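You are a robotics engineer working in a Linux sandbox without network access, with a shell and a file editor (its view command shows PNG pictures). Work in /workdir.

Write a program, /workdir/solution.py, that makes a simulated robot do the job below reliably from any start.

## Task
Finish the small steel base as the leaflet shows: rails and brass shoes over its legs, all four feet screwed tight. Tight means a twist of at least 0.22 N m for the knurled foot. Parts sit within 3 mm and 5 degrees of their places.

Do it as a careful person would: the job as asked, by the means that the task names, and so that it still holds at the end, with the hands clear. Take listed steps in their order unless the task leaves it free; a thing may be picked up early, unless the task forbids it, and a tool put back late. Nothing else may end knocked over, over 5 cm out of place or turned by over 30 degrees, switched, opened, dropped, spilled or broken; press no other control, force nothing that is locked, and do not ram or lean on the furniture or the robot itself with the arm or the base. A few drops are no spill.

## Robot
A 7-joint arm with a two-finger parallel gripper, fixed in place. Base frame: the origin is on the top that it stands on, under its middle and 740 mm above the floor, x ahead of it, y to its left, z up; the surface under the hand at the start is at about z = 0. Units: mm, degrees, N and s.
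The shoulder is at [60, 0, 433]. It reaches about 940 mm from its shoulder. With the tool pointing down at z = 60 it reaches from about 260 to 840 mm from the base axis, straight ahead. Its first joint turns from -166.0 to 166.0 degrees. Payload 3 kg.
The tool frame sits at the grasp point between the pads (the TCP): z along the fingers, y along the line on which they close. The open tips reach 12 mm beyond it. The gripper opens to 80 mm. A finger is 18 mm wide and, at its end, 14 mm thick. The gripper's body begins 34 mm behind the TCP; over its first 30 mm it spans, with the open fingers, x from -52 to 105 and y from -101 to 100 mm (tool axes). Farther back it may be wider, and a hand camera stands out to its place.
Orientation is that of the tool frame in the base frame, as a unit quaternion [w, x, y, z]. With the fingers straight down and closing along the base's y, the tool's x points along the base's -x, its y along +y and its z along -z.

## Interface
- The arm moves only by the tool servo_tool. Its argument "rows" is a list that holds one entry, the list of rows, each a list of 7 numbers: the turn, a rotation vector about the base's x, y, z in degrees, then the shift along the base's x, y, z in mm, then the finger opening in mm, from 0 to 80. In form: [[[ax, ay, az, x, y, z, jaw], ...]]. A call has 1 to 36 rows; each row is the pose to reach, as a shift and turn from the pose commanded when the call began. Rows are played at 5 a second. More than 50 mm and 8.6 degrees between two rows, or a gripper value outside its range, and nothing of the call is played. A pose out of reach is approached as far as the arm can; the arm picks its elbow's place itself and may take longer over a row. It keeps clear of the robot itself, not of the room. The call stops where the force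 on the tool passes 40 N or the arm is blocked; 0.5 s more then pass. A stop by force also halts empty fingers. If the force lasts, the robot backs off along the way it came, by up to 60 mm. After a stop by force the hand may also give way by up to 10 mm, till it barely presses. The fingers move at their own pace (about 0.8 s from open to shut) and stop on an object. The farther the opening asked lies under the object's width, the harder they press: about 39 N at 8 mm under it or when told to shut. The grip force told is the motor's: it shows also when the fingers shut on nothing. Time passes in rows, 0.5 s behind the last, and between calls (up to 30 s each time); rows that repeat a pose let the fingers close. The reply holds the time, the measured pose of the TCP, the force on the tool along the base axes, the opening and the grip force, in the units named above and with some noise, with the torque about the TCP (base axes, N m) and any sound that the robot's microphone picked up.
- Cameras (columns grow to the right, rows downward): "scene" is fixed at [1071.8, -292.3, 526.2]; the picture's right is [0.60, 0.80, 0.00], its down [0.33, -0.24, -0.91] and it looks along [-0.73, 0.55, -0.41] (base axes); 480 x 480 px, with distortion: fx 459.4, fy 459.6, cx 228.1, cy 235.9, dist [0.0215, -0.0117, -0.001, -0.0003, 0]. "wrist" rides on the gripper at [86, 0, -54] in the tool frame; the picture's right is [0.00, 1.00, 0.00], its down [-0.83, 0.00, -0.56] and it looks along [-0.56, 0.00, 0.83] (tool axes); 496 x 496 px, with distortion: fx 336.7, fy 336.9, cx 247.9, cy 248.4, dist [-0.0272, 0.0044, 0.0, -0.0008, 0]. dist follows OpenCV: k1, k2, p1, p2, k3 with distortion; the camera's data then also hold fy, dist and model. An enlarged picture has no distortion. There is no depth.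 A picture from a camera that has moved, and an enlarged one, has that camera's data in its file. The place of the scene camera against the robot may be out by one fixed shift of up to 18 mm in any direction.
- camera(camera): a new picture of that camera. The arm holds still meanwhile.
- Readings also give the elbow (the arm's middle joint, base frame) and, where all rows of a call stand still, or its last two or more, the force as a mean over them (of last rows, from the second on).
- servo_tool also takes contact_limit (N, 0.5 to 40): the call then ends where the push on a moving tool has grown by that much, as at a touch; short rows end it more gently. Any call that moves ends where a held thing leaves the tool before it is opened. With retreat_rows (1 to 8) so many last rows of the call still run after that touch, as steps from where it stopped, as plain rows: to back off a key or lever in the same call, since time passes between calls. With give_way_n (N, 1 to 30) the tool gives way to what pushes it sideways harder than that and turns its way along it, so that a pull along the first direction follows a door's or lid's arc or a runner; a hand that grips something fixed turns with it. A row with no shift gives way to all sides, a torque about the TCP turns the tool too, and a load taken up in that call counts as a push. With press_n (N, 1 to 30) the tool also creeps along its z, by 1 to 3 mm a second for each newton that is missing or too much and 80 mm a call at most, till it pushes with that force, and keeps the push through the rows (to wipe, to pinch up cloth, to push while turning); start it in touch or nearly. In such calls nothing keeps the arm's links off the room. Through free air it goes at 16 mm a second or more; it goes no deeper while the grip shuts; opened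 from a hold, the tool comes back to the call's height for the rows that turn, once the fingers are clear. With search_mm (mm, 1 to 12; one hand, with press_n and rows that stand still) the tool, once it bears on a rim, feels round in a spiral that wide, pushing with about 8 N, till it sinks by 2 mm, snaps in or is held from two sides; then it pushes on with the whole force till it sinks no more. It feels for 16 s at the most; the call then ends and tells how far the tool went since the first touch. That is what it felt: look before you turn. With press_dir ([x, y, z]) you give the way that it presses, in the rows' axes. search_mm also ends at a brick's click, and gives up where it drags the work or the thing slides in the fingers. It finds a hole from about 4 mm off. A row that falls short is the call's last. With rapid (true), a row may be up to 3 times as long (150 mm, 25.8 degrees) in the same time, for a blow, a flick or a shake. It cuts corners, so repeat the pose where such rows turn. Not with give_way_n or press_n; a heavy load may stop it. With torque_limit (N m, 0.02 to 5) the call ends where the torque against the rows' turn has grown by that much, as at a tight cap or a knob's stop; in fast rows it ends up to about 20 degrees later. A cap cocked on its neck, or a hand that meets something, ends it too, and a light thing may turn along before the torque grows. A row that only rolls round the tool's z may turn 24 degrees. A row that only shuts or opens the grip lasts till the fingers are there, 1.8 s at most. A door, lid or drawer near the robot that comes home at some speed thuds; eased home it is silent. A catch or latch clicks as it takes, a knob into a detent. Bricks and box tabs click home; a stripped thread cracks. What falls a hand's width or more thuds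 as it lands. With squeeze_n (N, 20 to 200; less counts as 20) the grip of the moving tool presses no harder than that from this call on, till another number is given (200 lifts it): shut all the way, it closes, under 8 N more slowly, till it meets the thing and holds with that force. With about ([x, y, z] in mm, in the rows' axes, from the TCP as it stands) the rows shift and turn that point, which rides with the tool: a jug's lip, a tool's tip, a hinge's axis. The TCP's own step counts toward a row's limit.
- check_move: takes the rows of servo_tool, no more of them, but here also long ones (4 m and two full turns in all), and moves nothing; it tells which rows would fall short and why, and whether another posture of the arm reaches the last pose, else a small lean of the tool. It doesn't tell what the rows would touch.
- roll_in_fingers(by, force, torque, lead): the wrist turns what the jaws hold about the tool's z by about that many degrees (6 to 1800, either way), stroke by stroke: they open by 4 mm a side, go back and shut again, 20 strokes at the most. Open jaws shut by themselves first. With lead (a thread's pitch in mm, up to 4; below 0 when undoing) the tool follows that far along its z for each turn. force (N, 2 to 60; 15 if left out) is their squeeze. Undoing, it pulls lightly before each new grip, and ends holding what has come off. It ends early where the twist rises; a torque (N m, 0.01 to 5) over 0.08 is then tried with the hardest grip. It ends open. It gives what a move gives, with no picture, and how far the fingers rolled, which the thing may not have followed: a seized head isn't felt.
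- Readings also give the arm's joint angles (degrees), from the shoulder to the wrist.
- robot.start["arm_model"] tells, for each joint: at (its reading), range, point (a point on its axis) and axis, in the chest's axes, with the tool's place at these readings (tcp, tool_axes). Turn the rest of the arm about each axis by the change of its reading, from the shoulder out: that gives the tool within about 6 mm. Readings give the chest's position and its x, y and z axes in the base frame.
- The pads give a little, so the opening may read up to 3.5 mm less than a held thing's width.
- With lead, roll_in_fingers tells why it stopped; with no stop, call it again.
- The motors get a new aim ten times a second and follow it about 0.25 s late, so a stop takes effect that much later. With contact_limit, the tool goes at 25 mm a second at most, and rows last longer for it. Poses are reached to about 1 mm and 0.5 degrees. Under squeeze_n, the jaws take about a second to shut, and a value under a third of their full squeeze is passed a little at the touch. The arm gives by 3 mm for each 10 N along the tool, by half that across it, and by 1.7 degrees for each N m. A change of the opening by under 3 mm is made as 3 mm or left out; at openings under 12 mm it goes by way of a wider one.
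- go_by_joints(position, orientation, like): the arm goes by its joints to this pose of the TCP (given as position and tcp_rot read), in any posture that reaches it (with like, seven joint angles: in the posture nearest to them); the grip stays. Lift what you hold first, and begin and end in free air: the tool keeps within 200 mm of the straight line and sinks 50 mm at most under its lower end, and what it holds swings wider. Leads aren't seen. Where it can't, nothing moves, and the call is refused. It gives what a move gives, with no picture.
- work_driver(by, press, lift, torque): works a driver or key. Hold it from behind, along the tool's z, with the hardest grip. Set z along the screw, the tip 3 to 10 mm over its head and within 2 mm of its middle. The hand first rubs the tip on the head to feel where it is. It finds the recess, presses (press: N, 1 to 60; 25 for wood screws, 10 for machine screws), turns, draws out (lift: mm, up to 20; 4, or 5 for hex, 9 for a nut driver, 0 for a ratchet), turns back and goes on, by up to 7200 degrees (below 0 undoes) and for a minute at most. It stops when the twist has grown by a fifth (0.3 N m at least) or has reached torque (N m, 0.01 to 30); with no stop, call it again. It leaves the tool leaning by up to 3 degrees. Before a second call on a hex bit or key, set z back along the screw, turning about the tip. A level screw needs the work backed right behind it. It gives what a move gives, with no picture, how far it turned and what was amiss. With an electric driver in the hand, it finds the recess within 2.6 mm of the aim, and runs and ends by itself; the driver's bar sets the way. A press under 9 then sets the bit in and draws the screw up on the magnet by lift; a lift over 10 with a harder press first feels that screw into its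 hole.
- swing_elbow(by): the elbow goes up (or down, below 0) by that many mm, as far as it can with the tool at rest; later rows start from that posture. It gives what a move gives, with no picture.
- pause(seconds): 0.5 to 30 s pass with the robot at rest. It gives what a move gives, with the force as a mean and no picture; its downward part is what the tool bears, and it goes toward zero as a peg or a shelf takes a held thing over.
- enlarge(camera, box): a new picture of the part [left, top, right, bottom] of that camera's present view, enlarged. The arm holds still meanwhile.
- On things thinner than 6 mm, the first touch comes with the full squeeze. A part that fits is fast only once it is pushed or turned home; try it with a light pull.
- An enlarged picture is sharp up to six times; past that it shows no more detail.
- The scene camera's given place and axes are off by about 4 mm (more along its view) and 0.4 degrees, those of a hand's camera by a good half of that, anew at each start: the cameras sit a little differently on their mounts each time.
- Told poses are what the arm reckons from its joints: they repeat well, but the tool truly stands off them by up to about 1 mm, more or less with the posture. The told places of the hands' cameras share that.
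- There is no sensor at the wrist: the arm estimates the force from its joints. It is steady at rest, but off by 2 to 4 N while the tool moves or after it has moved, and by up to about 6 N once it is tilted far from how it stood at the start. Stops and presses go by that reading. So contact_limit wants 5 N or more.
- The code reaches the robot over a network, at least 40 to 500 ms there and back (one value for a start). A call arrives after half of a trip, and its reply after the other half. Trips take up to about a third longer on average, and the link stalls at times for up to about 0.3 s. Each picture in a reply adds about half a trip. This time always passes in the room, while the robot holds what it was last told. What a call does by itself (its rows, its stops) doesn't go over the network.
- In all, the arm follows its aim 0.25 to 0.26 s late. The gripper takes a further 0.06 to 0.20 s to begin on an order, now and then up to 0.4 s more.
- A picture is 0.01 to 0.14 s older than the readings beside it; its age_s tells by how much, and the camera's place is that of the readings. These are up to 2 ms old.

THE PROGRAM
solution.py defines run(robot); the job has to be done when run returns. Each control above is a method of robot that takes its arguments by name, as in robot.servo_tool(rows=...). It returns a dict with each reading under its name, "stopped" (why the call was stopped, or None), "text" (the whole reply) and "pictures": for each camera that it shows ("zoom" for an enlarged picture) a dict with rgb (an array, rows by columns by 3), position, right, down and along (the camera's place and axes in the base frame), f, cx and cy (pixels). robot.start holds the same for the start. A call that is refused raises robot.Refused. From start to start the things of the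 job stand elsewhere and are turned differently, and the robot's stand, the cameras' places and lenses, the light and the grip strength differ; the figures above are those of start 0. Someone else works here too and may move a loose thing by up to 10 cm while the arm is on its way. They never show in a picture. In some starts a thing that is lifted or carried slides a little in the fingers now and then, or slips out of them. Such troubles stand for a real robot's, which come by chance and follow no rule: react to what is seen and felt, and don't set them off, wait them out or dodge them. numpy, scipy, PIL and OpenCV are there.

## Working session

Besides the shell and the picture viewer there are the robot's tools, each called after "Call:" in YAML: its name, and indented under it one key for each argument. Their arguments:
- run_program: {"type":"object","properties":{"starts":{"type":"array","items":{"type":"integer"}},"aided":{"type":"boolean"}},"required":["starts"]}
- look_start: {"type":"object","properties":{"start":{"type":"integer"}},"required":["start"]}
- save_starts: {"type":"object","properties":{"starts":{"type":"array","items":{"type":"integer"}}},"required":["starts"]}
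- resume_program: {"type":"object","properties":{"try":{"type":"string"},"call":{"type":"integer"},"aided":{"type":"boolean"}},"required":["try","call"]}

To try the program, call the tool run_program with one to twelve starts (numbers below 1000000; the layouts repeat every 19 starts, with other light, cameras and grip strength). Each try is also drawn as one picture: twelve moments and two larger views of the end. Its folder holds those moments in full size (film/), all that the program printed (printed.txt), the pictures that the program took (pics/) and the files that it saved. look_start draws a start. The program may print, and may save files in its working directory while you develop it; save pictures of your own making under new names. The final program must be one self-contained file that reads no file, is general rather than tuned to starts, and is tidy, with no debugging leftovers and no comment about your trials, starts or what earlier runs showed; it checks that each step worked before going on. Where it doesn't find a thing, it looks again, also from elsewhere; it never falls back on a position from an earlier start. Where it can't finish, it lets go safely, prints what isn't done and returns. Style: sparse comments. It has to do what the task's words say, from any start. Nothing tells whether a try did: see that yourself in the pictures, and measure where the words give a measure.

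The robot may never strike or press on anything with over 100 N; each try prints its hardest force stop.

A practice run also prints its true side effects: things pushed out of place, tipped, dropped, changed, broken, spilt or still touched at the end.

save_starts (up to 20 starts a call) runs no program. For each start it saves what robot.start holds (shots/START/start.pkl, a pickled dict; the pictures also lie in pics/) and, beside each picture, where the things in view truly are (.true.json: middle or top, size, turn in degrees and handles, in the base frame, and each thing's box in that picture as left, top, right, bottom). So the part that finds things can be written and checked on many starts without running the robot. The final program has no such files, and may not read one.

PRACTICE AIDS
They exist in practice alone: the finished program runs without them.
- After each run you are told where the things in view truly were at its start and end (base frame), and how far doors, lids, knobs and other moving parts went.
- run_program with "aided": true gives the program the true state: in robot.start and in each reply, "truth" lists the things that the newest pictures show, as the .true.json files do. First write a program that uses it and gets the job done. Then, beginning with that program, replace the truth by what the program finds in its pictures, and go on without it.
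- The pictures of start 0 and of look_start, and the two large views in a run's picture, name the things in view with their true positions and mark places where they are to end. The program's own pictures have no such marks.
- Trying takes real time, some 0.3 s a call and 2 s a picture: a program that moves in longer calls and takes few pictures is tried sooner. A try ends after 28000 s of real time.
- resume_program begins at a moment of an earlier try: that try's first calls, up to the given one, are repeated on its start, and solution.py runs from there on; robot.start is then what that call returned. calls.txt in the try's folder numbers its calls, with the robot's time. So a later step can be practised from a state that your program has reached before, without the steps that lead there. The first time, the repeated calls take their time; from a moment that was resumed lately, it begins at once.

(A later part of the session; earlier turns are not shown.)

```bash
cd /workdir/dev; cat p0_head.py p1_vision.py
```

```text
"""Finishes the steel base: long rails, short rails, brass shoes, then the four feet."""
import contextlib
import copy
import functools
import itertools

import cv2
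import numpy as np
from scipy.optimize import least_squares
from scipy.spatial.transform import Rotation as Rot

LEG_TOP, SPAN_X, SPAN_Y = 140.0, 250.0, 160.0
LEGS = np.array([[x * SPAN_X / 2, y * SPAN_Y / 2, 0] for x, y in ((1, 1), (-1, 1), (-1, -1), (1, -1))])
UP = np.array([0.0, 0.0, 1.0])


def rz(deg):
    return Rot.from_euler("z", deg, degrees=True)


def ry(deg):
    return Rot.from_euler("y", deg, degrees=True)


def wrap(deg, period=360.0):
    return (deg + period / 2) % period - period / 2


def bearing(v):
    return float(np.degrees(np.arctan2(v[1], v[0])))


def norm(v):
    return float(np.linalg.norm(v))


def angle(a, b):
    return float(np.degrees((a * b.inv()).magnitude()))


def slant(v):
    """How far a direction is off straight up."""
    return float(np.degrees(np.arctan2(norm(v[:2]), v[2])))


class Pose:
    def __init__(self, p, R=None):
        self.p = np.array(p, float)
        self.R = Rot.identity() if R is None else R

    def __call__(self, points):
        return self.R.apply(points) + self.p

    def __mul__(self, other):
        return Pose(self(other.p), self.R * other.R)

    def __add__(self, shift):
        return Pose(self.p + shift, self.R)

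    def inv(self):
        return Pose(-self.R.inv().apply(self.p), self.R.inv())

    def axis(self, i):
        return self.R.as_matrix()[:, i]

    @property
    def yaw(self):
        return bearing(self.axis(0))


def spin(R):
    return Pose([0, 0, 0], R)


class Solid:
    """A box, or a cylinder along z, given by its ranges in the pose's axes."""

    def __init__(self, x, y, z, pose=Pose([0, 0, 0]), is_round=False):
        ranges = np.array([r if np.ndim(r) else (-r, r) for r in (x, y, z)], float)
        self.half, self.is_round = np.ptp(ranges, axis=1) / 2, is_round
        self.middle, self.axes = pose(ranges.mean(1)), pose.R.as_matrix()
        self.extent = np.abs(self.axes) @ self.half

    def local(self, points):
        return (points - self.middle) @ self.axes

    def distance(self, points):
        q = np.abs(self.local(points))
        if self.is_round:
            q = np.stack([np.hypot(q[..., 0], q[..., 1]), 0 * q[..., 1], q[..., 2]], -1)
        q = q - self.half
        return np.linalg.norm(np.maximum(q, 0), axis=-1) + np.minimum(q.max(-1), 0)

    def hides(self, eye, points, spare=0.0):
        a, ray = self.local(eye), self.local(points) - self.local(eye) + 1e-9
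        near, far = (-self.half - spare - a) / ray, (self.half + spare - a) / ray
        return np.maximum(np.minimum(near, far).max(-1), 0) < np.minimum(np.maximum(near, far).min(-1), 1)

    def skin(self, step):
        ticks = (np.linspace(-1, 1, int(2 * h / step) + 2) for h in self.half)
        grid = np.stack(np.meshgrid(*ticks), -1).reshape(-1, 3)
        grid = grid[np.abs(grid).max(1) == 1]
        if self.is_round:
            grid[:, :2] /= np.maximum(np.linalg.norm(grid[:, :2], axis=1, keepdims=True), 1)
        return (grid * self.half) @ self.axes.T + self.middle


def gap(points, solids, far=40.0):
    """The least distance between the points and the solids, up to far."""
    low, high = points.min(0), points.max(0)
    for s in solids:
        if (s.middle + s.extent + max(far, 0) > low).all() and (s.middle - s.extent - max(far, 0) < high).all():
            far = min(far, s.distance(points).min())
    return far


def hidden(eye, points, solids, spare=1.0):
    return functools.reduce(np.logical_or, (s.hides(eye, points, spare) for s in solids), np.zeros(len(points), bool))


# ---------------------------------------------------------------- seeing

class View:
    """A picture and its camera; mount corrects the camera's told turn and place."""

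    def __init__(self, picture, mount=np.zeros(6), fingers=()):
        self.picture, self.fingers = picture, list(fingers)
        self.rgb = np.asarray(picture["rgb"], np.float32)
        self.size = self.rgb.shape[0]
        told = Rot.from_matrix(np.array([picture[k] for k in ("right", "down", "along")]).T)
        self.pose = Pose(picture["position"], told) * Pose(mount[3:], Rot.from_rotvec(mount[:3], degrees=True))
        self.eye, self.axes = self.pose.p, self.pose.R.as_matrix()
        self.f = np.array([picture["f"], picture.get("fy", picture["f"])])
        self.centre = np.array([picture["cx"], picture["cy"]])
        self.dist = picture.get("dist")

    @functools.lru_cache(8)
    def smooth(self, blur):
        return cv2.GaussianBlur(np.log(self.rgb + 40.0), (0, 0), blur)

    def project(self, points):
        c = (np.asarray(points, float) - self.eye) @ self.axes
        x, y = (np.clip(c[..., i] / np.maximum(c[..., 2], 1.0), -1.5, 1.5) for i in (0, 1))
        if self.dist is not None:
            k1, k2, p1, p2, k3 = self.dist
            r2 = x * x + y * y
            k = 1 + r2 * (k1 + r2 * (k2 + r2 * k3))
            x, y = x * k + 2 * p1 * x * y + p2 * (r2 + 2 * x * x), y * k + p1 * (r2 + 2 * y * y) + 2 * p2 * x * y
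        return np.stack([x, y], -1) * self.f + self.centre

    def scale(self, point):
        """Pixels per mm at this point."""
        return self.f[0] / max((point - self.eye) @ self.axes[:, 2], 1.0)

    def shows(self, points, margin=2):
        uv = self.project(points)
        return ((uv > margin) & (uv < self.size - 1 - margin)).all(-1)

    def ground(self, z):
        """Where the middle of the view meets this height."""
        return self.eye + self.axes[:, 2] * (z - self.eye[2]) / min(self.axes[2, 2], -0.1) * [1, 1, 0] + UP * (z - self.eye[2])


def sample(image, uv):
    uv = uv.astype(np.float32)
    return cv2.remap(image, uv[..., 0], uv[..., 1], cv2.INTER_LINEAR, borderMode=cv2.BORDER_REPLICATE)


def tones(rgb):
    """Log brightness, redness and blueness: light and colour cast only shift them."""
    c = np.log(rgb + 8.0)
    return np.stack([c.mean(-1), c[..., 0] - c[..., 1], c[..., 2] - c[..., 1]], -1)


class Plan:
    """A picture redrawn from straight above, true to scale at one height, less what the solids hide."""

    def __init__(self, view, centre, half, step, solids=()):
        self.step, self.corner = step, np.array([centre[0] - half, centre[1] - half, centre[2]], float)
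        self.eye, n = view.eye, int(2 * half / step) + 1
        points = self.point(np.stack(np.meshgrid(np.arange(n), np.arange(n)), -1))
        blur = 0.4 * step * view.scale(np.asarray(centre, float))
        rgb = cv2.GaussianBlur(view.rgb, (0, 0), blur) if 0.6 < blur < 12 else view.rgb
        self.rgb, self.in_view = sample(rgb, view.project(points)), view.shows(points)
        self.seen = self.in_view & ~self.shade(solids)

    def point(self, cells):
        cells = np.asarray(cells, float) * self.step
        return self.corner + np.concatenate([cells, 0 * cells[..., :1]], -1)

    def cells(self, points):
        return np.rint((points - self.corner)[:, :2] / self.step).astype(np.int32)

    def flatten(self, points):
        """Where the lines of sight through the points meet this height."""
        drop = np.maximum(self.eye[2] - points[:, 2:], 10.0)
        return self.eye + (points - self.eye) * (self.eye[2] - self.corner[2]) / drop

    def shade(self, solids):
        mask = np.zeros(self.in_view.shape, np.uint8)
        for solid in solids:
            points = solid.skin(solid.half[0] / 2 if solid.is_round else 1e4)
            if points[:, 2].max() > self.corner[2] + 3:
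                points[:, 2] = np.maximum(points[:, 2], self.corner[2])
                cv2.fillConvexPoly(mask, cv2.convexHull(self.cells(self.flatten(points))), 1)
        return mask > 0

    def grain(self):
        """The direction of the edges, as a vector at twice their angle."""
        c = np.log(self.rgb + 25.0)
        gx, gy = (cv2.Sobel(c, cv2.CV_32F, *d, scale=1 / 8) for d in ((1, 0), (0, 1)))
        a, b = (gx * gx - gy * gy).sum(-1), (2 * gx * gy).sum(-1)
        return (np.dstack([a, b]) * (self.seen / (np.hypot(a, b) + 0.003))[..., None]).astype(np.float32)

    def stamp(self, points, weights):
        cells = np.rint(points[:, :2] / self.step).astype(int)
        r = np.abs(cells).max() + 1
        stamp = np.zeros((2 * r + 1, 2 * r + 1), np.float32)
        np.add.at(stamp, (cells[:, 1] + r, cells[:, 0] + r), weights)
        return stamp

    def match(self, points, tangents):
        """How well the outline lies on edges when it is shifted to each cell."""
        twice, weight = 2 * np.arctan2(tangents[:, 1], tangents[:, 0]), np.hypot(*tangents[:, :2].T)
        return sum(cv2.filter2D(self.grain[..., i], -1, self.stamp(points, -f(twice) * weight / weight.sum()),
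                                borderType=cv2.BORDER_CONSTANT) for i, f in enumerate((np.cos, np.sin)))

    def peaks(self, kind, table=None, ease=1.0):
        """Places where the outline and the tint of the kind's top both fit, the best first."""
        if table is not None:
            tint = (kind.tint(*np.moveaxis(tones(self.rgb) - table, -1, 0)) * self.seen).astype(np.float32)
            area = np.vstack([kind.face, kind.around])
            weights = np.repeat([1 / len(kind.face), -1 / len(kind.around)], [len(kind.face), len(kind.around)])
        best, turn = np.full(self.seen.shape, -1.0, np.float32), np.zeros(self.seen.shape)
        for yaw in kind.yaws:
            score = self.match(*map(rz(yaw).apply, kind.edges))
            if table is not None:
                score += cv2.filter2D(tint, -1, self.stamp(rz(yaw).apply(area), weights), borderType=cv2.BORDER_CONSTANT)
            turn[score > best] = yaw
            best = np.maximum(best, score)
        k = 2 * int(kind.apart / self.step) + 1
        rows, cols = np.nonzero((best >= cv2.dilate(best, np.ones((k, k)))) & (best > ease * kind.least))
        return [Pose(self.point([c, r]), rz(turn[r, c])) for r, c in sorted(zip(rows, cols), key=lambda i: -best[i])]

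    def align(self, kind, pose, doubt):
        """Shifts the pose to where its whole outline fits best. Gives how well, and the pose."""
        points, tangents = kind.outline(pose.inv()(self.eye))
        points, ahead = self.flatten(pose(points)), self.flatten(pose(points + 0.2 * tangents))
        n, k = len(self.seen) // 2, int(doubt / self.step)
        score = cv2.GaussianBlur(self.match(points - self.point([n, n]), ahead - points), (0, 0), 0.7)
        score = score[n - k:n + k + 1, n - k:n + k + 1]
        row, col = np.unravel_index(score.argmax(), score.shape)
        nearer = (self.eye[2] - pose(kind.middle)[2]) / (self.eye[2] - self.corner[2])
        return score.max(), pose + np.array([col - k, row - k, 0]) * self.step * nearer


def line(a, b, step=1.5):
    a, b = np.array(a, float), np.array(b, float)
    n = max(int(norm(b - a) / step), 2)
    return a + np.outer(np.linspace(0, 1, n), b - a), np.tile((b - a) / norm(b - a), (n, 1))


def join(*edges):
    return tuple(np.vstack(e) for e in zip(*edges))


def rectangle(length, width, x=0.0, y=0.0, z=0.0, step=1.5, trim=2.0):
    a, b = length / 2, width / 2
    return join(*(line((x + trim - a, y + s * b, z), (x + a - trim, y + s * b, z), step) for s in (-1, 1)),
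                *(line((x + s * a, y + trim - b, z), (x + s * a, y + b - trim, z), step) for s in (-1, 1)))


def circle(radius, x=0.0, y=0.0, z=0.0, n=40):
    t = np.arange(n) * 2 * np.pi / n
    return np.c_[x + radius * np.cos(t), y + radius * np.sin(t), z + 0 * t], np.c_[-np.sin(t), np.cos(t), 0 * t]


def patch(length, width, step=4.0):
    x, y = (np.linspace(-s / 2, s / 2, int(s / step) + 2) for s in (length, width))
    return np.array([[a, b, 0.0] for a in x for b in y])


def crests(view, points, tangents, reach, fewest):
    """Looks reach mm, or fewest pixels, to both sides of an outline for edges that run along it.

    Gives for each point its normal in the picture and its weight, then the steps (px) and the slopes across it.
    """
    uv, scale = view.project(points), view.scale(points.mean(0))
    t = view.project(points + 0.2 * tangents) - uv
    length = np.linalg.norm(t, axis=1, keepdims=True) + 1e-9
    t /= length
    normals, steps = np.c_[-t[:, 1], t[:, 0]], np.linspace(-1, 1, 41) * max(reach * scale, fewest)
    spacing = steps[1] - steps[0]
    image = view.smooth(round(max(1.0, 0.9 * spacing), 1))

    def slopes(uv):
        along = np.linspace(-1, 1, 5) * max(0.4 * scale, 2.0)
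        profile = np.mean([sample(image, (uv + a * t)[:, None] + steps[:, None] * normals[:, None]) for a in along], 0)
        return np.linalg.norm(np.gradient(profile, axis=1), axis=2) * max(1.5, spacing) / spacing

    slope, grain = slopes(uv), np.median(slopes(np.random.default_rng(0).uniform(0, view.size, uv.shape)))
    crest = np.pad((slope[:, 1:-1] >= slope[:, :-2]) & (slope[:, 1:-1] > slope[:, 2:]), ((0, 0), (1, 1)))
    return normals, length[:, 0] / (0.2 * scale), steps, slope, crest, grain


def visible(view, outline, pose, solids):
    points, tangents = outline(pose.inv()(view.eye))
    keep = view.shows(pose(points), 4) & ~hidden(view.eye, pose(points), [*solids, *view.fingers])
    return points[keep], pose.R.apply(tangents[keep])


def support(view, outline, pose, solids=(), give=0.45):
    """The share of the outline that lies on sharp edges, for each direction in the picture."""
    points, tangents = visible(view, outline, pose, solids)
    if len(points) < 12:
        return np.zeros(8)
    normals, weight, steps, slope, crest, grain = crests(view, pose(points), tangents, 4 * give, 9)
    scale = view.scale(pose(points).mean(0))
    near = np.abs(steps) < give * scale + 0.8
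    k = int(max(max(5, 1.5 * scale) / (steps[1] - steps[0]), 4))
    flanks = np.lib.stride_tricks.sliding_window_view(np.pad(slope, ((0, 0), (k, k)), "edge"), k + 1, 1).min(2)
    found = np.clip(((slope - 2.0 * np.maximum(flanks[:, k:], flanks[:, :-k]) - 1.5 * grain) * crest)[:, near].max(1) / 0.012, 0, 1)
    weight = weight[:, None] * (normals @ circle(1, n=16)[0][:8, :2].T) ** 2
    return found @ weight / (weight.sum(0) + 0.5)


def fit(view, outline, pose, slack, reaches, solids=(), give=0.45):
    """Moves the pose till its outline lies on the picture's edges. Gives the least share found, and the pose.

    slack: how far it may shift (mm) and turn (degrees) along its own axes; reaches: how far edges are sought.
    """
    slack, x = np.array(slack, float), np.zeros(6)

    def moved(x):
        return pose * Pose(x[:3] * slack[:3], Rot.from_rotvec(x[3:] * slack[3:], degrees=True))

    for reach in reaches:
        own, tangents = visible(view, outline, moved(x), solids)
        if len(own) < 12:
            return 0.0, pose
        points, n = moved(x)(own), np.arange(len(own))
        normals, weight, steps, slope, crest, grain = crests(view, points, tangents, reach, 4)
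        i = 1 + np.argmax((crest * np.sqrt(np.maximum(slope - 2 * grain, 0)) * np.exp(-(steps / steps[-1]) ** 2))[:, 1:-1], axis=1)
        left, mid, right = slope[n, i - 1], slope[n, i], slope[n, i + 1]
        uv, scale = view.project(points), view.scale(points.mean(0))
        offset = (steps[i] + (steps[1] - steps[0]) * np.clip(0.5 * (left - right) / (left - 2 * mid + right - 1e-9), -1, 1)) / scale
        jac = np.array([((view.project(moved(x + d)(own)) - uv) * normals).sum(1) for d in np.eye(6) * 0.01]).T / (0.01 * scale)
        weight = weight * np.clip((mid - 2.2 * grain) / 0.02, 0, 1) * crest[n, i] * 30 / (weight.sum() * (0.25 * reach) ** 2)
        step = np.zeros(6)
        for width in np.geomspace(0.6, 0.2, 6) * reach:
            trust = weight / (1 + ((offset - jac @ step) / max(width, 0.7 / scale)) ** 2) ** 2
            step = np.linalg.solve(jac.T @ (jac * trust[:, None]) + np.eye(6), jac.T @ (trust * offset) - x)
        x = x + step
    return support(view, outline, moved(x), solids, give).min(), moved(x)


def best_of(fits):
    return max(fits, key=lambda f: f[0])


def box_edges(size, radius, eye):
    """The edges of a box with rounded edges, its top at z = 0, as seen from the eye."""
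    core, middle, edges = size / 2 - radius, -UP * size[2] / 2, []
    for along, signs in itertools.product(range(3), itertools.product((-1, 1), repeat=2)):
        u, (a, b) = np.eye(3)[along], np.eye(3)[[along - 1, along - 2]] * np.array(signs)[:, None]
        centre = middle + core * (a + b)
        out = np.cross(u, eye - centre)
        out *= np.sign(out @ (a + b)) / (norm(out) + 1e-9)
        faces = [side for side in (a, b) if (eye - centre) @ side > radius]
        if len(faces) == 2:
            front = max(faces, key=lambda side: (eye - centre) @ side)
            out = (a + b + front) / np.sqrt(5)
        if faces:
            points, tangents = line(*(centre + radius * out + s * u * (core - 1) for s in (-1, 1)), 1.0)
            edges.append((points, tangents * (0.5 if len(faces) == 2 or (eye - centre) @ faces[0] < 0.5 * norm(eye) else 1)))
    return join(*edges)


def turned_edges(profile, eye, n):
    """The outline of a convex turned shape, given by radii and heights from the top down, as seen from the eye."""
    corners = np.array([(0, profile[0][1]), *profile, (0, profile[-1][1])], float)
    edges = []
    for before, (r, z), after in zip(corners, corners[1:], corners[2:]):
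        points, tangents = circle(r, z=z, n=n)
        out, up = points[:, :2] @ eye[:2] / r - r, eye[2] - z
        faces = [dr * up - dz * out > 0 for dr, dz in ((r, z) - before, after - (r, z))]
        edges.append((points[faces[0] != faces[1]], tangents[faces[0] != faces[1]]))
        if after[0] == r and norm(eye[:2]) > max(r, 0.25 * abs(up)):
            for side in (-1, 1):
                p = rz(bearing(eye) + side * np.degrees(np.arccos(r / norm(eye[:2])))).apply([r, 0, 0])
                edges.append(line(p + UP * z, p + UP * after[1], 1.3))
    return join(*edges)


def foot_outline(eye):
    edges, others = [], []
    for profile, n in (([(16.5, 0), (18, -2), (18, -14)], 80), ([(8.5, -16), (8.5, -20)], 36),
                       ([(3.7, -21), (3.7, -33.5), (2.9, -35)], 18)):
        points, tangents = turned_edges(profile, eye, n)
        rays = points[:, None] + np.linspace(1, 45, 30)[:, None] * ((eye - points) / norm(eye))[:, None]
        keep = ~np.any([s.distance(rays).min(1) < 0.5 for s in others] or [np.zeros(len(points))], axis=0)
        edges.append((points[keep], tangents[keep]))
        others.append(Solid(profile[1][0], profile[1][0], (profile[-1][1], profile[0][1]), is_round=True))
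    return join(*edges)


def foot_doubt(view, pose):
    """A foot's outline also fits its mirror image. Gives how far its top, where in view, lacks a rim or shows steel."""
    eye, (points, tangents) = pose.inv()(view.eye), circle(16.5, n=80)
    near = points @ eye > 0.3 * 16.5 * norm(eye[:2])
    rim = support(view, lambda _: (points[near], tangents[near]), pose, give=0.9).mean()
    inner, outer = (tones(sample(view.rgb, view.project(pose(circle(r)[0]))[None]))[..., 0].mean() for r in (6, 12))
    return np.clip(5 * eye[2] / norm(eye), 0, 1) * (1 - rim + np.clip(2 * (inner - outer) - 0.4, 0, 1))


def shoe_outline(eye):
    edges, height, aside = [box_edges(SHOE.size, 1.3, eye)], SHOE.size[2], norm(eye[:2])
    if eye[2] > 0.2 * aside:
        edges.append(circle(4.87, n=60))
    if -height - eye[2] > 0.2 * aside:
        edges.append(rectangle(25.4, 25.4, z=-height, step=2.0))
    return join(*edges)


def soft(x):
    return np.clip(0.5 + x, 0.0, 1.0)


class Kind:
    """A sort of thing. Its frame lies in the middle of its top face, with x along its length.

    edges, face and tint describe its top; rests lists how it can lie: its tilt and the height of its middle.
    sure is the share of its outline that has to be seen, rough how far its edges may stray from that.
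    """

    def __init__(self, name, size, edges, tint=None, yaws=(0,), least=1.0, step=2.0, apart=16.0, holes=(), face=None,
                 outline=None, rests=None, middle=None, sure=0.62, rough=0.0):
        self.name, self.size, self.edges, self.tint, self.yaws = name, np.array(size, float), edges, tint, yaws
        self.least, self.step, self.apart, self.outline = least, step, apart, outline or (lambda eye: edges)
        self.sure, self.rough = sure, rough
        self.middle, self.rests = -UP * (middle or size[2] / 2), rests or [(0, size[2] / 2)]
        self.face = patch(size[0] - 6, size[1] - 6) if face is None else face
        self.around = rectangle(size[0] + 12, size[1] + 12, step=4)[0]
        for x, width in holes:
            self.face = self.face[np.abs(self.face - [x, 0, 0]).max(1) > width / 2 + 2]
            self.around = np.vstack([self.around, patch(width - 5, width - 5, 3) + [x, 0, 0]])

    def lying(self, xy, yaw, tilt, height):
        return Pose([xy[0], xy[1], height], rz(yaw) * ry(tilt)) * Pose(-self.middle)


def rail_outline(span, upper, lower, eye):
    """upper and lower are the weights of the two edges of a wall that is in view."""
    edges, drop = [], 13 / (max(eye[2], 1) + 13)
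    for x, half, facing in ((0, (span / 2 + 28, 22), 1), (span / 2, (13, 13), -1), (-span / 2, (13, 13), -1)):
        for out in np.array([[1, 0, 0], [-1, 0, 0], [0, 1, 0], [0, -1, 0]]):
            middle, along = [x, 0, -0.55] + out * [*half, 0], np.cross(UP, out) * [half[0] - 1.5, half[1] - 1.5, 0]
            points, tangents = line(middle - along, middle + along, 1.0 if facing < 0 or out[0] else 2.5)
            wall = facing * (eye - middle) @ out * drop > 0.7
            edges.append((points, tangents * (upper if wall else 1)))
            if wall:
                through = np.abs(points + (eye - points) * drop - [x, 0, 0])[:, :2].max(1) < (12.3 if facing < 0 else 1e4)
                edges.append((points[through] - 12.9 * UP, tangents[through] * lower))
    return join(*edges)


def rail(name, span, weights, tint):
    holes = [(s * span / 2, 26) for s in (-1, 1)]
    edges = join(rectangle(span + 55.6, 43.6), *(rectangle(w, w, x, step=0.8) for x, w in holes))
    return Kind(name, (span + 56, 44, 14), edges, tint, range(0, 180, 3), 0.85, 2.5, 30, holes,
                outline=functools.partial(rail_outline, span, *weights), sure=0.44)


LONG = rail("long walnut rail", SPAN_X, (0.35, 1.0),
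            lambda light, red, blue: soft(-5 * light - 1.2) * soft(20 * red - 0.8) * soft(10 * blue + 2))
SHORT = rail("short maple rail", SPAN_Y, (1.0, 0.25),
             lambda light, red, blue: np.clip(2 * light - 5 * blue, -0.4, 1.2) * soft(10 * blue + 3))
SHOE = Kind("brass shoe", (29.95, 29.95, 34.6), join(rectangle(29.8, 29.8, step=1), circle(4.87, n=60)),
            lambda light, red, blue: np.maximum(soft(-8 * blue - 1.4), soft(6 * light - 1.8)),
            range(0, 90, 10), 1.1, 1.5, holes=[(0, 8)], outline=shoe_outline, rests=[(0, 17.3), (90, 15), (180, 17.3)])
FOOT = Kind("foot", (36, 36, 35), circle(17.5),
            lambda light, red, blue: 2 * soft(-6 * light - 1.2) * soft(20 * blue - 2) * soft(20 * red + 3.4),
            face=join(circle(5, n=8), circle(10, n=16), circle(14, n=16))[0], least=1.2,
            outline=foot_outline, rests=[(0, 27), (96, 18), (55, 18), (180, 8)], middle=8, sure=0.52, rough=0.4)
RACK = Kind("rack", (247, 47, 19), join(rectangle(243, 42), *(circle(4.6, x) for x in (-100.5, -33.5, 33.5, 100.5))),
            lambda light, red, blue: soft(-15 * red - 2.4), range(0, 180, 2), 0.9, 2.5, 100)
BASE = Kind("base", (274, 184, LEG_TOP),
            join(*(line((-105, s * y, 0), (105, s * y, 0)) for s in (-1, 1) for y in (69, 91)),
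                 *(line((s * x, -60, 0), (s * x, 60, 0)) for s in (-1, 1) for x in (114, 136))),
            yaws=range(0, 180, 3), least=0.45, apart=60)
RING = Kind("ring", (13, 13, 1), join(circle(6.5), circle(4.15)), least=0.4, step=0.4, apart=5)
BORE = Kind("shoe's bore", (10, 10, 1), circle(4.87, n=60), least=0.35, step=0.4, apart=5)
HEAD = Kind("foot's head", (36, 36, 14), circle(17), lambda light, red, blue: soft(10 * blue), least=0.25, step=0.8, apart=6,
            face=FOOT.face, outline=functools.partial(turned_edges, [(16.5, 0), (18, -2), (18, -14)], n=80))
RAILS = (LONG, SHORT)


def fit_held(view, kind, before, hand, solids):
    """Fits a part in the fingers, which may have slid or pitched there. Gives the share found, and the pose."""
    slack, give = (3, 3, 3, 3, 3, 0) if kind is FOOT else (3, 1.5, 3, 1.5, 3, 1), 0.45 + kind.rough

    def refit(start, reach):
        share, pose = fit(view, kind.outline, start, slack, (reach, 1.2, 0.7, 0.45), solids, give)
        slide = norm(pose(before.inv()(hand.p)) - hand.p)
        return share - min(0.03 * slide, 0.25) - 0.004 * angle(pose.R, before.R), share, pose

    fits = [refit(before, 2.5)]
    for pitch in (0, -5, 5, -11, 11, -19, 19, -30, 30, -42, 42):
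        if best_of(fits)[1] > (0.8 if pitch in (0, -5, 5) else 0.68):
            break
        pose = hand * spin(ry(pitch)) * hand.inv() * before
        if kind in RAILS:
            pose = fit(view, kind.outline, pose, (0, *slack[1:]), (5, 2.5, 1))[1]
        slid = [pose + (pose.axis(0) if kind in RAILS else view.axes[:, 1]) * s for s in np.arange(-14, 14.1, 1.0)]
        slid.sort(key=lambda p: -support(view, kind.outline, p, give=0.7).mean())
        fits += [refit(p, 2) for p in slid[:3]]
    _, share, pose = best_of(fits)
    return share, pose
```

```bash
cd /workdir/dev; cat p2_arm.py p3_room.py
```

```text
# ---------------------------------------------------------------- moving

class Trouble(Exception):
    """A step didn't work."""


class Missing(Trouble):
    """A thing isn't where it was looked for."""


class Blocked(Trouble):
    """There is no free way for the hand."""


def tool(yaw, tilt=0.0):
    """Fingers down with the camera looking towards yaw; tilt swings the fingers away from there, the camera up."""
    return rz(yaw) * ry(180 + tilt)


def fingers(jaw, pose=Pose([0, 0, 0])):
    return [Solid(x, (s * jaw / 2, s * (jaw / 2 + thick)), z, pose)
            for s in (-1, 1) for x, thick, z in ((9.5, 14, (-6, 12)), (10.5, 19, (-20, -6)), (11, 26, (-37, -20)))]


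@functools.lru_cache
def finger_skin(jaw):
    return np.vstack([s.skin(6) for s in fingers(jaw)])


PALM = np.vstack([s.skin(14) for s in (
    Solid(23, 102, (-60, -34)), Solid(30, 101, (-103, -60)), Solid((-52, -30), 17, (-98, -56)),
    Solid((30, 75), 22, (-90, -56)), Solid((75, 108), 22, (-90, -46)), Solid(25, 90, (-160, -103)),
    Solid(47, 47, (-260, -103), is_round=True))])
WRIST = np.vstack([s.skin(18) for s in (  # x along the forearm, z along the sixth joint
    Solid(53, 53, (-50, 132), is_round=True), Solid((-200, 0), 36, (55, 122)), Solid((-330, -170), 52, 55))])
ELBOW = Solid(68, 68, (-100, 100), is_round=True).skin(25)
UPPER_ARM, FOREARM, FOLDED, CRUISE = 326.6, 392.8, 216.0, 305.0


def told_pose(reply):
    return Pose(reply["position"], Rot.from_quat(np.roll(reply["tcp_rot"], -1)))


def blend(a, b, t):
    return Pose(a.p + t * (b.p - a.p), Rot.from_rotvec(t * (b.R * a.R.inv()).as_rotvec()) * a.R)


def steps(path, mm, deg):
    """Poses along path(0..1), easing in and out, no farther apart than given."""
    n = 1
    while True:
        t = np.linspace(0, 1, n + 1)
        poses = [path(s) for s in t - 0.6 * np.sin(2 * np.pi * t) / (2 * np.pi)]
        worst = max(max(norm(a.p - b.p) / mm, angle(a.R, b.R) / deg) for a, b in zip(poses, poses[1:]))
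        if worst <= 1:
            return poses[1:]
        n = max(n + 1, int(n * worst))


def straight(*poses, mm=40.0, deg=8.0):
    return [p for a, b in zip(poses, poses[1:]) for p in steps(functools.partial(blend, a, b), mm, deg)]


class Reach:
    """The arm's geometry."""

    def __init__(self, start):
        model, chest = start["arm_model"], np.array(start["chest axes"])
        self.pivots, self.hinges = model["point"] @ chest + start["chest position"], model["axis"] @ chest
        self.hinges /= np.linalg.norm(self.hinges, axis=1, keepdims=True)
        self.home, self.limits, self.shoulder = np.array(model["at"]), np.array(model["range"]).T, self.pivots[1]
        self.tcp = told_pose(start).p, told_pose(start).R.as_matrix()

    def forward(self, joints):
        """The tool's place and axes, then a point on each joint's axis, and that axis."""
        R, p, pivots, hinges = np.eye(3), np.zeros(3), [], []
        for pivot, hinge, turn in zip(self.pivots, self.hinges, np.radians(joints - self.home)):
            pivots.append(R @ pivot + p)
            hinges.append(R @ hinge)
            R = R @ cv2.Rodrigues(hinge * turn)[0]
            p = pivots[-1] - R @ pivot
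        return R @ self.tcp[0] + p, R @ self.tcp[1], np.array(pivots), np.array(hinges)

    def place(self, joints):
        p, R, _, _ = self.forward(joints)
        return Pose(p, Rot.from_matrix(R))

    def links(self, joints):
        """Points all over the wrist, the forearm and the elbow."""
        _, _, pivots, hinges = self.forward(joints)
        return np.vstack([pivots[i] + points @ [hinges[i - 1], np.cross(hinges[i], hinges[i - 1]), hinges[i]]
                          for i, points in ((5, WRIST), (3, ELBOW))])

    def trace(self, joints, poses):
        """The joint angles with which the servo follows the poses. None where it can't."""
        low, high, found = np.minimum(self.limits[0] + 1, joints - 0.5), np.maximum(self.limits[1] - 1, joints + 0.5), []
        for pose in poses:
            axes = pose.R.as_matrix()
            for _ in range(30):
                p, R, pivots, hinges = self.forward(joints)
                error = np.r_[(pose.p - p) / 1000, cv2.Rodrigues(axes @ R.T)[0].ravel()]
                if norm(error[:3]) < 0.001 and norm(error[3:]) < 0.01:
                    break
                jac = np.vstack([np.cross(hinges, p - pivots).T / 1000, hinges.T])
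                step = np.degrees(jac.T @ np.linalg.solve(jac @ jac.T + 1e-5 * np.eye(6), error))
                joints = joints + step / max(np.abs(step).max() / 6, 1)
            else:
                return None
            if (joints < low).any() or (joints > high).any():
                return None
            found.append(joints)
        return found

    def posture(self, pose):
        """The joint angles for a pose high up, with the elbow up. None where there are none."""
        w, a, b = self.wrist(pose) - self.shoulder, UPPER_ARM, FOREARM
        d, z = norm(w), rz(-bearing(w)).apply(pose.axis(2))
        lift, fold = np.degrees(np.arccos(np.clip([(a * a + d * d - b * b) / (2 * a * d),
                                                   (a * a + b * b - d * d) / (2 * a * b)], -1, 1)))
        shoulder, elbow = slant(w) - lift - 14.6, 206.7 - fold
        wrist = 180 - shoulder - elbow - np.degrees(np.arctan2(z[0], -z[2]))
        joints = np.clip([bearing(w), shoulder, 0, elbow, 0, wrist, -self.polar(pose)[3]], *self.limits)
        found = self.trace(joints, [pose])
        return None if found is None else found[0]

    def polar(self, pose):
        """Radius, bearing and height about the shoulder, then the hand's roll and lean against that bearing."""
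        d = pose.p - self.shoulder
        local = rz(-bearing(d)) * pose.R * ry(180)
        q = local.as_quat()
        roll = wrap(np.degrees(2 * np.arctan2(q[2], q[3])) - 45) + 45
        return np.r_[norm(d[:2]), bearing(d), pose.p[2], roll, (local * rz(-roll)).as_rotvec()]

    def unpolar(self, v):
        return Pose(self.shoulder * [1, 1, 0] + rz(v[1]).apply([v[0], 0, v[2]]),
                    rz(v[1]) * Rot.from_rotvec(v[4:]) * rz(v[3]) * ry(180))

    def arc(self, *poses, mm=45.0):
        """Round the robot rather than through it, and the way round that the wrist can roll."""
        marks = [self.polar(p) for p in poses]
        return [self.unfold(p, FOLDED) for a, b in zip(marks, marks[1:])
                for p in steps(lambda t: self.unpolar(a + t * (b - a)), mm, 8.0)]

    def unfold(self, pose, distance=FOLDED + 12):
        """The pose, moved outward where the arm can't fold that far."""
        while norm(self.wrist(pose) - self.shoulder) < distance:
            pose = pose + rz(bearing(pose.p - self.shoulder)).apply([3.0, 0, 0])
        return pose

    def above(self, pose, radius=330.0, height=CRUISE):
        """The place at cruising height from which the hand comes down to this pose."""
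        v = self.polar(pose)
        v[0], v[2], v[3] = np.clip(v[0], radius, 750), max(v[2], height), np.clip(v[3], -103, 193)
        return self.unfold(self.unpolar(v))

    def wrist(self, pose):
        back = pose.p - 207 * pose.axis(2)
        inward = np.cross(pose.axis(2), np.cross(back - self.shoulder, UP))
        return back + 88 * inward / norm(inward)

    def spare(self, pose):
        """About how many mm the pose lies inside the arm's reach."""
        distance = norm(self.wrist(pose) - self.shoulder)
        return min(1.5 * (distance - FOLDED), UPPER_ARM + FOREARM - 2 - distance, 3 * (158 - abs(self.polar(pose)[3] - 45)))


class Arm(Reach):
    """goal is the pose last commanded, at the one last measured."""

    def __init__(self, robot):
        super().__init__(robot.start)
        self.robot = robot
        self.read(robot.start)
        self.goal, self.jaw = self.at, 80.0
        self.camera = self.at.inv() * View(robot.start["pictures"]["wrist"]).pose

    def read(self, reply):
        self.at, self.opening, self.twist = told_pose(reply), reply["opening"], reply["moment"][2]
        self.joints = np.array(reply["joint angles"])
        return reply.get("stopped")

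    def rows(self, poses):
        return [[[*map(float, (p.R * self.goal.R.inv()).as_rotvec(degrees=True)), *map(float, p.p - self.goal.p),
                  float(self.jaw)] for p in poses]]

    def play(self, poses, jaw=None, may_stop=False, **options):
        """Runs the poses. Gives why they were stopped, or None."""
        self.jaw = self.jaw if jaw is None else jaw
        for i in range(0, len(poses), 36):
            path = [self.goal, *poses[i:i + 36]]
            stopped = self.read(self.robot.servo_tool(rows=self.rows(path[1:]), **options))
            self.goal = path[-1]
            if stopped and "row's line" in stopped:
                passed = (blend(a, b, t) for a, b in zip(path, path[1:]) for t in np.linspace(0, 1, 9))
                self.goal = min(passed, key=lambda p: norm(p.p - self.at.p) + angle(p.R, self.at.R))
            if (stopped and "row's line" not in stopped) or norm(self.at.p - self.goal.p) > 7:
                self.goal, stopped = self.at, stopped or "it fell short"
            if stopped and not may_stop:
                raise Trouble("the arm was stopped: " + stopped.split(";")[0])
            if stopped:
                return stopped
        return None

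    def move(self, *poses, mm=40.0, deg=8.0, rest=0, **options):
        return self.play(straight(self.goal, *poses, mm=mm, deg=deg) + [poses[-1]] * rest, **options)

    def feel(self, *poses, limit=6.0):
        """Goes slowly till something is touched. Tells whether it was."""
        stopped = self.move(*poses, mm=4.0, deg=2.0, rest=1, may_stop=True, contact_limit=limit)
        if stopped and "the force on the tool" not in stopped:
            raise Trouble("the arm was stopped: " + stopped.split(";")[0])
        return bool(stopped)

    def grip(self, jaw, **options):
        self.play([self.goal] * 4, jaw=jaw, **options)

    def trim(self):
        """At rest in free air: takes in part of what lies between the commanded and the measured pose."""
        self.goal = Pose(blend(self.goal, self.at, 0.45).p, blend(self.goal, self.at, 0.3).R)

    def swing(self, pose, joints, splits=3):
        """Goes by the joints, in shorter stages where the robot refuses a long one."""
        try:
            stopped = self.read(self.robot.go_by_joints(position=pose.p.tolist(), like=joints.tolist(),
                                                        orientation=np.roll(pose.R.as_quat(), 1).tolist()))
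        except self.robot.Refused as refusal:
            note('swing refused', self.joints.round(), joints.round(), str(refusal)[:150])  # DBG
            if not splits:
                raise Trouble(f"the arm didn't go by its joints: {refusal}") from None
            halfway = (self.joints + joints) / 2
            self.swing(self.place(halfway), halfway, splits - 1)
            return self.swing(pose, joints, splits - 1)
        if np.abs(self.joints - joints).max() > 15: note('swing off', self.joints.round(), joints.round())  # DBG
        self.goal = self.at if stopped else pose
        if stopped:
            raise Trouble("the arm was stopped: " + stopped.split(";")[0])

    def can_follow(self, poses):
        poses = [poses[i] for i in sorted(set(np.linspace(0, len(poses) - 1, 36).astype(int)))]
        try:
            text = self.robot.check_move(rows=self.rows(poses))["text"]
            if "would fall short" in text: note('check', text[text.find('('):][:110])  # DBG
            return "would fall short" not in text
        except self.robot.Refused:
            return False


class Eyes:
    def __init__(self, arm):
        self.arm, self.robot, self.mount = arm, arm.robot, np.zeros(6)
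        self.lens, self.wood = self.robot.start["pictures"]["wrist"], None

    def expected(self, pose):
        """The view that the hand's camera has from this pose of the tool."""
        camera = pose * self.arm.camera
        right, down, along = camera.R.as_matrix().T
        picture = dict(self.lens, position=camera.p, right=right, down=down, along=along)
        return View(picture, self.mount, fingers(self.arm.opening, pose))

    def taken(self, picture):
        self.arm.at = View(picture).pose * self.arm.camera.inv()
        return View(picture, self.mount, fingers(self.arm.opening, self.arm.at))

    def wide(self):
        return self.taken(self.robot.camera(camera="wrist")["pictures"]["wrist"])

    def zoom(self, points, margin):
        """An enlarged view of these points and that many mm about them."""
        view, points = self.expected(self.arm.at), np.atleast_2d(points)
        uv = np.clip(view.project(points), 0, view.size)
        half = np.ptp(uv, axis=0).max() / 2 + margin * view.scale(points.mean(0))
        if half > 0.4 * view.size:
            return self.wide()
        half = int(max(half, view.size / 12 + 1))
        u, v = np.clip((uv.min(0) + uv.max(0)) / 2, half, view.size - half).astype(int).tolist()
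        reply = self.robot.enlarge(camera="wrist", box=[u - half, v - half, u + half, v + half])
        return self.taken(reply["pictures"]["zoom"])

    def post(self, point, yaw, tilt, distance, slope, side=0.0):
        """The tool's pose with the camera that far from the point, looking at it slope degrees off the vertical."""
        eye = point + (rz(yaw) * ry(-slope)).apply([0, side, distance])
        return Pose(eye - tool(yaw, tilt).apply(self.arm.camera.p), tool(yaw, tilt))

    def tint(self, kind, view, points):
        """How much these points look like the kind, against the table's wood and in whatever light."""
        light, red, blue = (tones(sample(view.rgb, view.project(points)[None])[0]) - self.wood).T
        return np.maximum(kind.tint(light, red, blue), kind.tint(0, red, blue)).mean()

    def spot(self, kind, point, doubt):
        """Finds a round thing near the point. Gives its place and the view, or None."""
        reach = doubt + kind.size[0] / 2 + 2
        view = self.zoom(point, reach + 2)
        slack = (4, 4, 5, 0, 0, 0) if kind is HEAD else (2, 2, 0, 0, 0, 0)
        for pose in Plan(view, point, reach, kind.step).peaks(kind)[:3]:
            share, pose = fit(view, kind.outline, pose, slack, (2.5, 1.5) * (kind is HEAD) + (1.0, 0.6, 0.4))
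            note('spot', kind.name, round(share, 2), (pose.p - point).round(1), kind.tint and round(self.tint(kind, view, pose(kind.face)), 2))  # DBG
            if share > 0.5 and (not kind.tint or self.tint(kind, view, pose(kind.face)) > 0.42):
                return pose.p, view
        return None

    def calibrate(self, ring, go):
        """Looks at one leg's ring from all round to learn how the camera truly sits on the hand."""
        ahead, sights = bearing(ring - self.arm.shoulder), []
        for yaw, *rest in ((180, 34, 330, 0, 0), (180, 0, 130, 15, 0), (90, 0, 130, 45, 0), (90, 0, 230, 12, 80),
                           (0, 0, 130, 15, -45), (0, -15, 150, 50, 0), (0, 25, 130, 0, 0), (-85, 0, 130, 15, 0),
                           (-85, 0, 130, 50, 40)):
            pose = self.post(ring, ahead + yaw, *rest)
            with contextlib.suppress(Blocked):
                go(pose)
                found = self.spot(RING, ring, 10)
                if found:
                    sights.append((found[1].picture, found[1].project(found[0])))
        if len(sights) < 6:
            raise Trouble("the leg's ring wasn't seen often enough to check the camera")

        def misses(x):
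            views = [View(picture, x[:6]) for picture, _ in sights]
            off = [(v.project(x[6:]) - uv) / v.scale(x[6:]) for v, (_, uv) in zip(views, sights)]
            return np.r_[np.ravel(off) / 0.12, x[:3] / 0.4, x[3:6] / 2.5, (x[8] - LEG_TOP) / 1.0]

        self.mount = least_squares(misses, np.r_[np.zeros(6), ring], loss="soft_l1").x[:6]
        note('calib', len(sights), self.mount)  # DBG


# ---------------------------------------------------------------- what is where

STAND = [Solid((-190, 150), (-125, 217), (60, 100)), Solid(125, 125, (0, 60), is_round=True),
         Solid((-187, -133), (143, 197), (100, 1200), is_round=True), Solid((-100, 60), 85, (100, 520)),
         Solid((-20, 140), 80, (100, 520), is_round=True)]
BEHIND = [((-540, -55), (0, 200), (0, 320), Pose([0, 148, -LEG_TOP], Rot.from_euler("x", -31, degrees=True))),  # the leaflet
          (1500, (0, 130), (0, 1200), Pose([0, 370, -LEG_TOP]))]  # the wall
SLOTS = {LONG: [Pose([0, s * SPAN_Y / 2, -46]) for s in (-1, 1)],
         SHORT: [Pose([s * SPAN_X / 2, 0, -32], rz(90)) for s in (-1, 1)],
         SHOE: [Pose(leg + 2.6 * UP) for leg in LEGS],
         FOOT: [Pose(leg + 22.6 * UP) for leg in LEGS]}
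LEDGES = (25.0, 94.0, LEG_TOP)  # where a rail may come to lie on the base: its frame, the long rails, the legs


class Part:
    def __init__(self, kind, pose):
        self.kind, self.pose, self.examined = kind, pose, False

    @property
    def middle(self):
        return self.pose(self.kind.middle)

    @property
    def lean(self):
        return slant(self.pose.axis(2))

    @property
    def rest(self):
        return min((tilt for tilt, _ in self.kind.rests), key=lambda tilt: abs(tilt - self.lean))

    def solids(self):
        length, width, height = self.kind.size
        if self.kind is FOOT:
            return [Solid(r, r, z, self.pose, True) for r, z in ((18, (-14, 0)), (8.5, (-20, -14)), (4, (-35, -20)))]
        if self.kind is BASE:
            return [Solid(length / 2, width / 2, (-height, 23 - height), self.pose)] + [
                Solid(r, r, z, self.pose * Pose(leg)) for leg in LEGS for r, z in ((19, (-68, -60)), (12, (-height, 0)))]
        return [Solid(length / 2, width / 2, (-height, 0), self.pose)]

    def skin(self, step=9.0):
        return np.vstack([s.skin(step) for s in self.solids()])

    def overlaps(self, solids):
        return gap(np.vstack([self.skin(), self.middle]), solids) < -4


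class Room:
    """The base (its pose lies amid the tops of its legs), the filled slots, the loose parts and the bare table."""
    CELL, CORNER = 5.0, np.array([-550.0, -900.0])

    def __init__(self, eyes):
        self.eyes, self.base, self.rack, self.fixed = eyes, None, None, list(STAND)
        self.filled, self.loose, self.table, self.dropped = set(), [], np.zeros((361, 361), bool), False

    def open_slots(self, kind):
        return [i for i in range(len(SLOTS[kind])) if (kind, i) not in self.filled]

    def slot(self, kind, i):
        return self.base * SLOTS[kind][i]

    def parts(self, kind):
        return [p for p in self.loose if p.kind is kind]

    def missing(self, kind):
        return len(self.open_slots(kind)) - len(self.parts(kind))

    def solids(self, *without):
        parts = [Part(kind, pose) for kind, pose in ((BASE, self.base), (RACK, self.rack)) if pose]
        parts += [Part(kind, self.slot(kind, i)) for kind, i in self.filled]
        return self.fixed + [s for p in parts + self.loose if p not in without for s in p.solids()]

    def racked(self, kind, point):
        """Whether this is a foot in the rack, against which its outline is faint."""
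        return bool(kind is FOOT and self.rack and (np.abs(self.rack.inv()(point))[:2] < (120, 12)).all())

    def cells(self, points):
        return np.clip(np.rint((points[..., :2] - self.CORNER) / self.CELL), 0, len(self.table) - 1).astype(np.int32)

    def elbow_room(self, solids=()):
        """A function that tells how far points lie from anything but bare table."""
        bare = cv2.morphologyEx(self.table.astype(np.uint8), cv2.MORPH_CLOSE, np.ones((5, 5), np.uint8))
        for solid in solids:
            cv2.fillConvexPoly(bare, cv2.convexHull(self.cells(solid.skin(1e4 if not solid.is_round else 8))), 0)
        distance = cv2.distanceTransform(bare, cv2.DIST_L2, 5) * self.CELL
        return lambda points: distance.T[tuple(np.moveaxis(self.cells(points), -1, 0))]

    def fit_rails(self, view):
        """Refits the base by the rails that are on it. Tells whether they were seen."""
        def outline(eye):
            edges = []
            for kind, slot in ((kind, SLOTS[kind][i]) for kind, i in self.filled if kind in RAILS):
                points, tangents = kind.outline(slot.inv()(eye))
                keep = ~hidden(eye, slot(points), [s for s in solids if s.middle[2] + s.extent[2] > slot.p[2] + 1])
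                edges.append((slot(points[keep]), slot.R.apply(tangents[keep])))
            return join(*edges)

        solids = [s for kind, i in self.filled for s in Part(kind, SLOTS[kind][i]).solids()]
        solids += [Solid(14, 14, (-60, 0), Pose(leg)) for leg in LEGS]
        share, pose = fit(view, outline, self.base, (4, 4, 0, 0, 0, 2), (6, 3, 1.5), give=1.0)
        note('fit_rails', round(share, 2), pose.p, round(pose.yaw, 1))  # DBG
        if share > 0.5:
            self.base = pose
        return share > 0.5

    def holds(self, kind, i):
        """Whether the outline and the tint of a rail or shoe are seen in this slot."""
        slot = self.slot(kind, i)
        view = self.eyes.zoom(Part(kind, slot).skin(30), 18)
        solids = [s for s in self.solids() if s.middle[2] + s.extent[2] > slot.p[2] + 1] + view.fingers
        solids += [Solid(15, 15, (-60, 0), self.base * Pose(leg)) for leg in LEGS if kind in RAILS]
        plan = Plan(view, slot(kind.middle), kind.size[0] / 2 + 45, 0.8, solids)
        poses = [fit(view, kind.outline, start, (2, 2, 3, 0.3, 0.3, 1.5), (2.5, 1.2, 0.6), solids)[1]
                 for start in (slot, plan.align(kind, slot, 8)[1])]
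        share, pose = best_of((support(view, kind.outline, pose, solids, 0.6).mean(), pose) for pose in poses)
        face = pose(kind.face)
        face = face[view.shows(face) & ~hidden(view.eye, face, solids)]
        if share < 0.55 or not len(face):
            note('height', kind.name, i, round(share, 2))  # DBG
            return False
        tint = self.eyes.tint(kind, view, face)
        note('height', kind.name, i, round(share, 2), round(tint, 2), pose.p - slot.p)  # DBG
        return tint > 0.42 and pose.p[2] - slot.p[2] < 3.5

    def locate(self, part, view):
        """Refits a part that lies about where it was. Tells whether it is there."""
        kind, solids, upward = part.kind, self.solids(part), np.abs(part.pose.R.inv().apply(UP))
        plan = Plan(view, part.middle, kind.size[0] / 2 + 45, 0.8, solids + view.fingers)
        flat = kind is not FOOT and upward.max() > 0.9999
        slack = (*(3 - 2.2 * upward), *(3 * upward if flat else (3, 3, 3 * (kind is not FOOT))))
        share, pose = best_of(fit(view, kind.outline, start, slack, (2.5, 1.2, 0.6), solids, 0.6 + kind.rough)
                              for start in (part.pose, plan.align(kind, part.pose, 9)[1]))
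        note('locate', part.kind.name, round(share, 2), (pose.p - part.pose.p).round(1))  # DBG
        there = share > kind.sure - 0.1 * self.racked(kind, part.middle)
        if there:
            part.pose = pose
        return there

    def identify(self, kind, pose, *without):
        """Takes a closer look at what may be a part, and finds how it lies. Gives the part or None."""
        solids, middle, fits = self.solids(*without), pose(kind.middle), []
        view = self.eyes.zoom(Part(kind, pose).skin(1e4), 30)
        plan, ray = Plan(view, middle, kind.size[0] / 2 + 40, 1.0, solids + view.fingers), middle - view.eye
        racked = self.racked(kind, middle)
        floor = min((0, *LEDGES), key=lambda z: abs(z + 7 - middle[2])) * (kind in RAILS)
        for tilt, height in kind.rests:
            height += floor + racked * (RACK.size[2] if tilt else 4.3)
            at = view.eye + ray * (height - view.eye[2]) / ray[2]
            yaws = (pose.yaw + np.arange(-3, 4) if kind in RAILS else range(0, 360, 15) if 0 < tilt < 180 else
                    range(0, 90, 10) if kind is SHOE else [0])
            aligned = sorted((plan.align(kind, kind.lying(at, yaw, tilt, height), 16) for yaw in yaws), key=lambda a: -a[0])
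            for _, start in aligned[:3 if 0 < tilt < 180 else 1]:
                upward = np.abs(start.R.inv().apply(UP))
                slack = (*(3 - 2.2 * upward), *((4, 4, 0) if kind is FOOT else 4 * upward))
                share, found = fit(view, kind.outline, start, slack, (2.5, 1.2, 0.7), solids, 0.7 + kind.rough / 2)
                if kind in RAILS and share < 0.65:
                    loosely = fit(view, kind.outline, start, (10, 8, 15, 6, 8, 3), (8, 4, 2, 1.2), solids, 0.7)
                    share, found = best_of([(share, found), (loosely[0] - 0.12, loosely[1])])
                seen = len(visible(view, kind.outline, found, solids)[0]) / len(kind.outline(found.inv()(view.eye))[0])
                share -= max(0.6 - seen, 0) + (0.08 if tilt else -0.15 * racked)
                if kind is FOOT:
                    share -= 0.2 * foot_doubt(view, found) + max(abs(slant(found.axis(2)) - tilt) - 4, 0) / 100
                fits.append((share, Part(kind, found)))
        share, part = best_of(fits)
        note('identify', kind.name, np.round([f[0] for f in fits], 2), part.middle.round(0), round(part.lean))  # DBG
        return part if share > max(kind.sure, 0.52) else None

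    def review(self, part):
        """Finds anew how a part lies, or drops it where it isn't seen. Gives it as it is now, or None."""
        again = self.identify(part.kind, part.pose, part)
        self.loose.remove(part)
        self.loose += [again] if again else []
        return again

    def scan(self, ease=1.0):
        """From high up: drops the parts that are gone and adds those that are new."""
        view = self.eyes.wide()
        centre = view.ground(0)
        near = Plan(view, centre, 330, 3, self.solids() + view.fingers)
        table = self.eyes.wood = np.median(tones(near.rgb)[near.seen], axis=0)

        def peaks(kind, ease=1.0, middle=centre, half=520):
            plan = Plan(view, middle + UP * kind.size[2], half, kind.step, self.solids(*self.loose) + view.fingers)
            return plan.peaks(kind, table, ease)

        def add(kind, found, tries):
            for guess in (Part(kind, pose) for pose in found):
                known = [s for p in self.loose if p.kind is kind or p.kind not in RAILS for s in p.solids()]
                known += [s for k, i in self.filled for s in Part(k, self.slot(k, i)).solids()]
                if tries and self.missing(kind) > 0 and not guess.overlaps(known + STAND):
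                    tries -= 1
                    part = self.identify(kind, guess.pose)
                    if part and not part.overlaps(known):
                        self.loose.append(part)

        if self.rack is None:
            self.rack = next(iter(peaks(RACK)), None)
        for kind in filter(self.open_slots, SLOTS):
            found = peaks(kind, ease)
            for part in self.parts(kind):
                skin = part.skin(30)
                in_sight = view.shows(skin, 10) & ~hidden(view.eye, skin, self.solids(*self.loose) + view.fingers)
                stays = part.lean < 15 and any(
                    norm((p.p - part.pose.p)[:2]) < 4 and (kind is FOOT or abs(wrap(p.yaw - part.pose.yaw, 90)) < 8)
                    for p in found)
                if not stays and in_sight.mean() > 0.6 and not (part.examined and self.locate(part, self.eyes.zoom(skin, 30))):
                    self.review(part)
            add(kind, found, 2 + 2 * self.missing(kind))
            for z in LEDGES * (kind in RAILS and self.dropped):
                if self.missing(kind) > 0:
                    add(kind, peaks(kind, 0.6, np.r_[self.base.p[:2], z], 340), 1)
        whole = Plan(view, [*(self.CORNER + 900), 0], 900, self.CELL, view.fingers)
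        light, red, blue = np.moveaxis(tones(whole.rgb) - table, -1, 0)
        wood = (np.abs(red) < 0.07) & (np.abs(blue + 0.03) < 0.1) & (light > -1.1) & (light < 0.4)
        self.table |= whole.seen & (wood | whole.shade(self.solids()))
```

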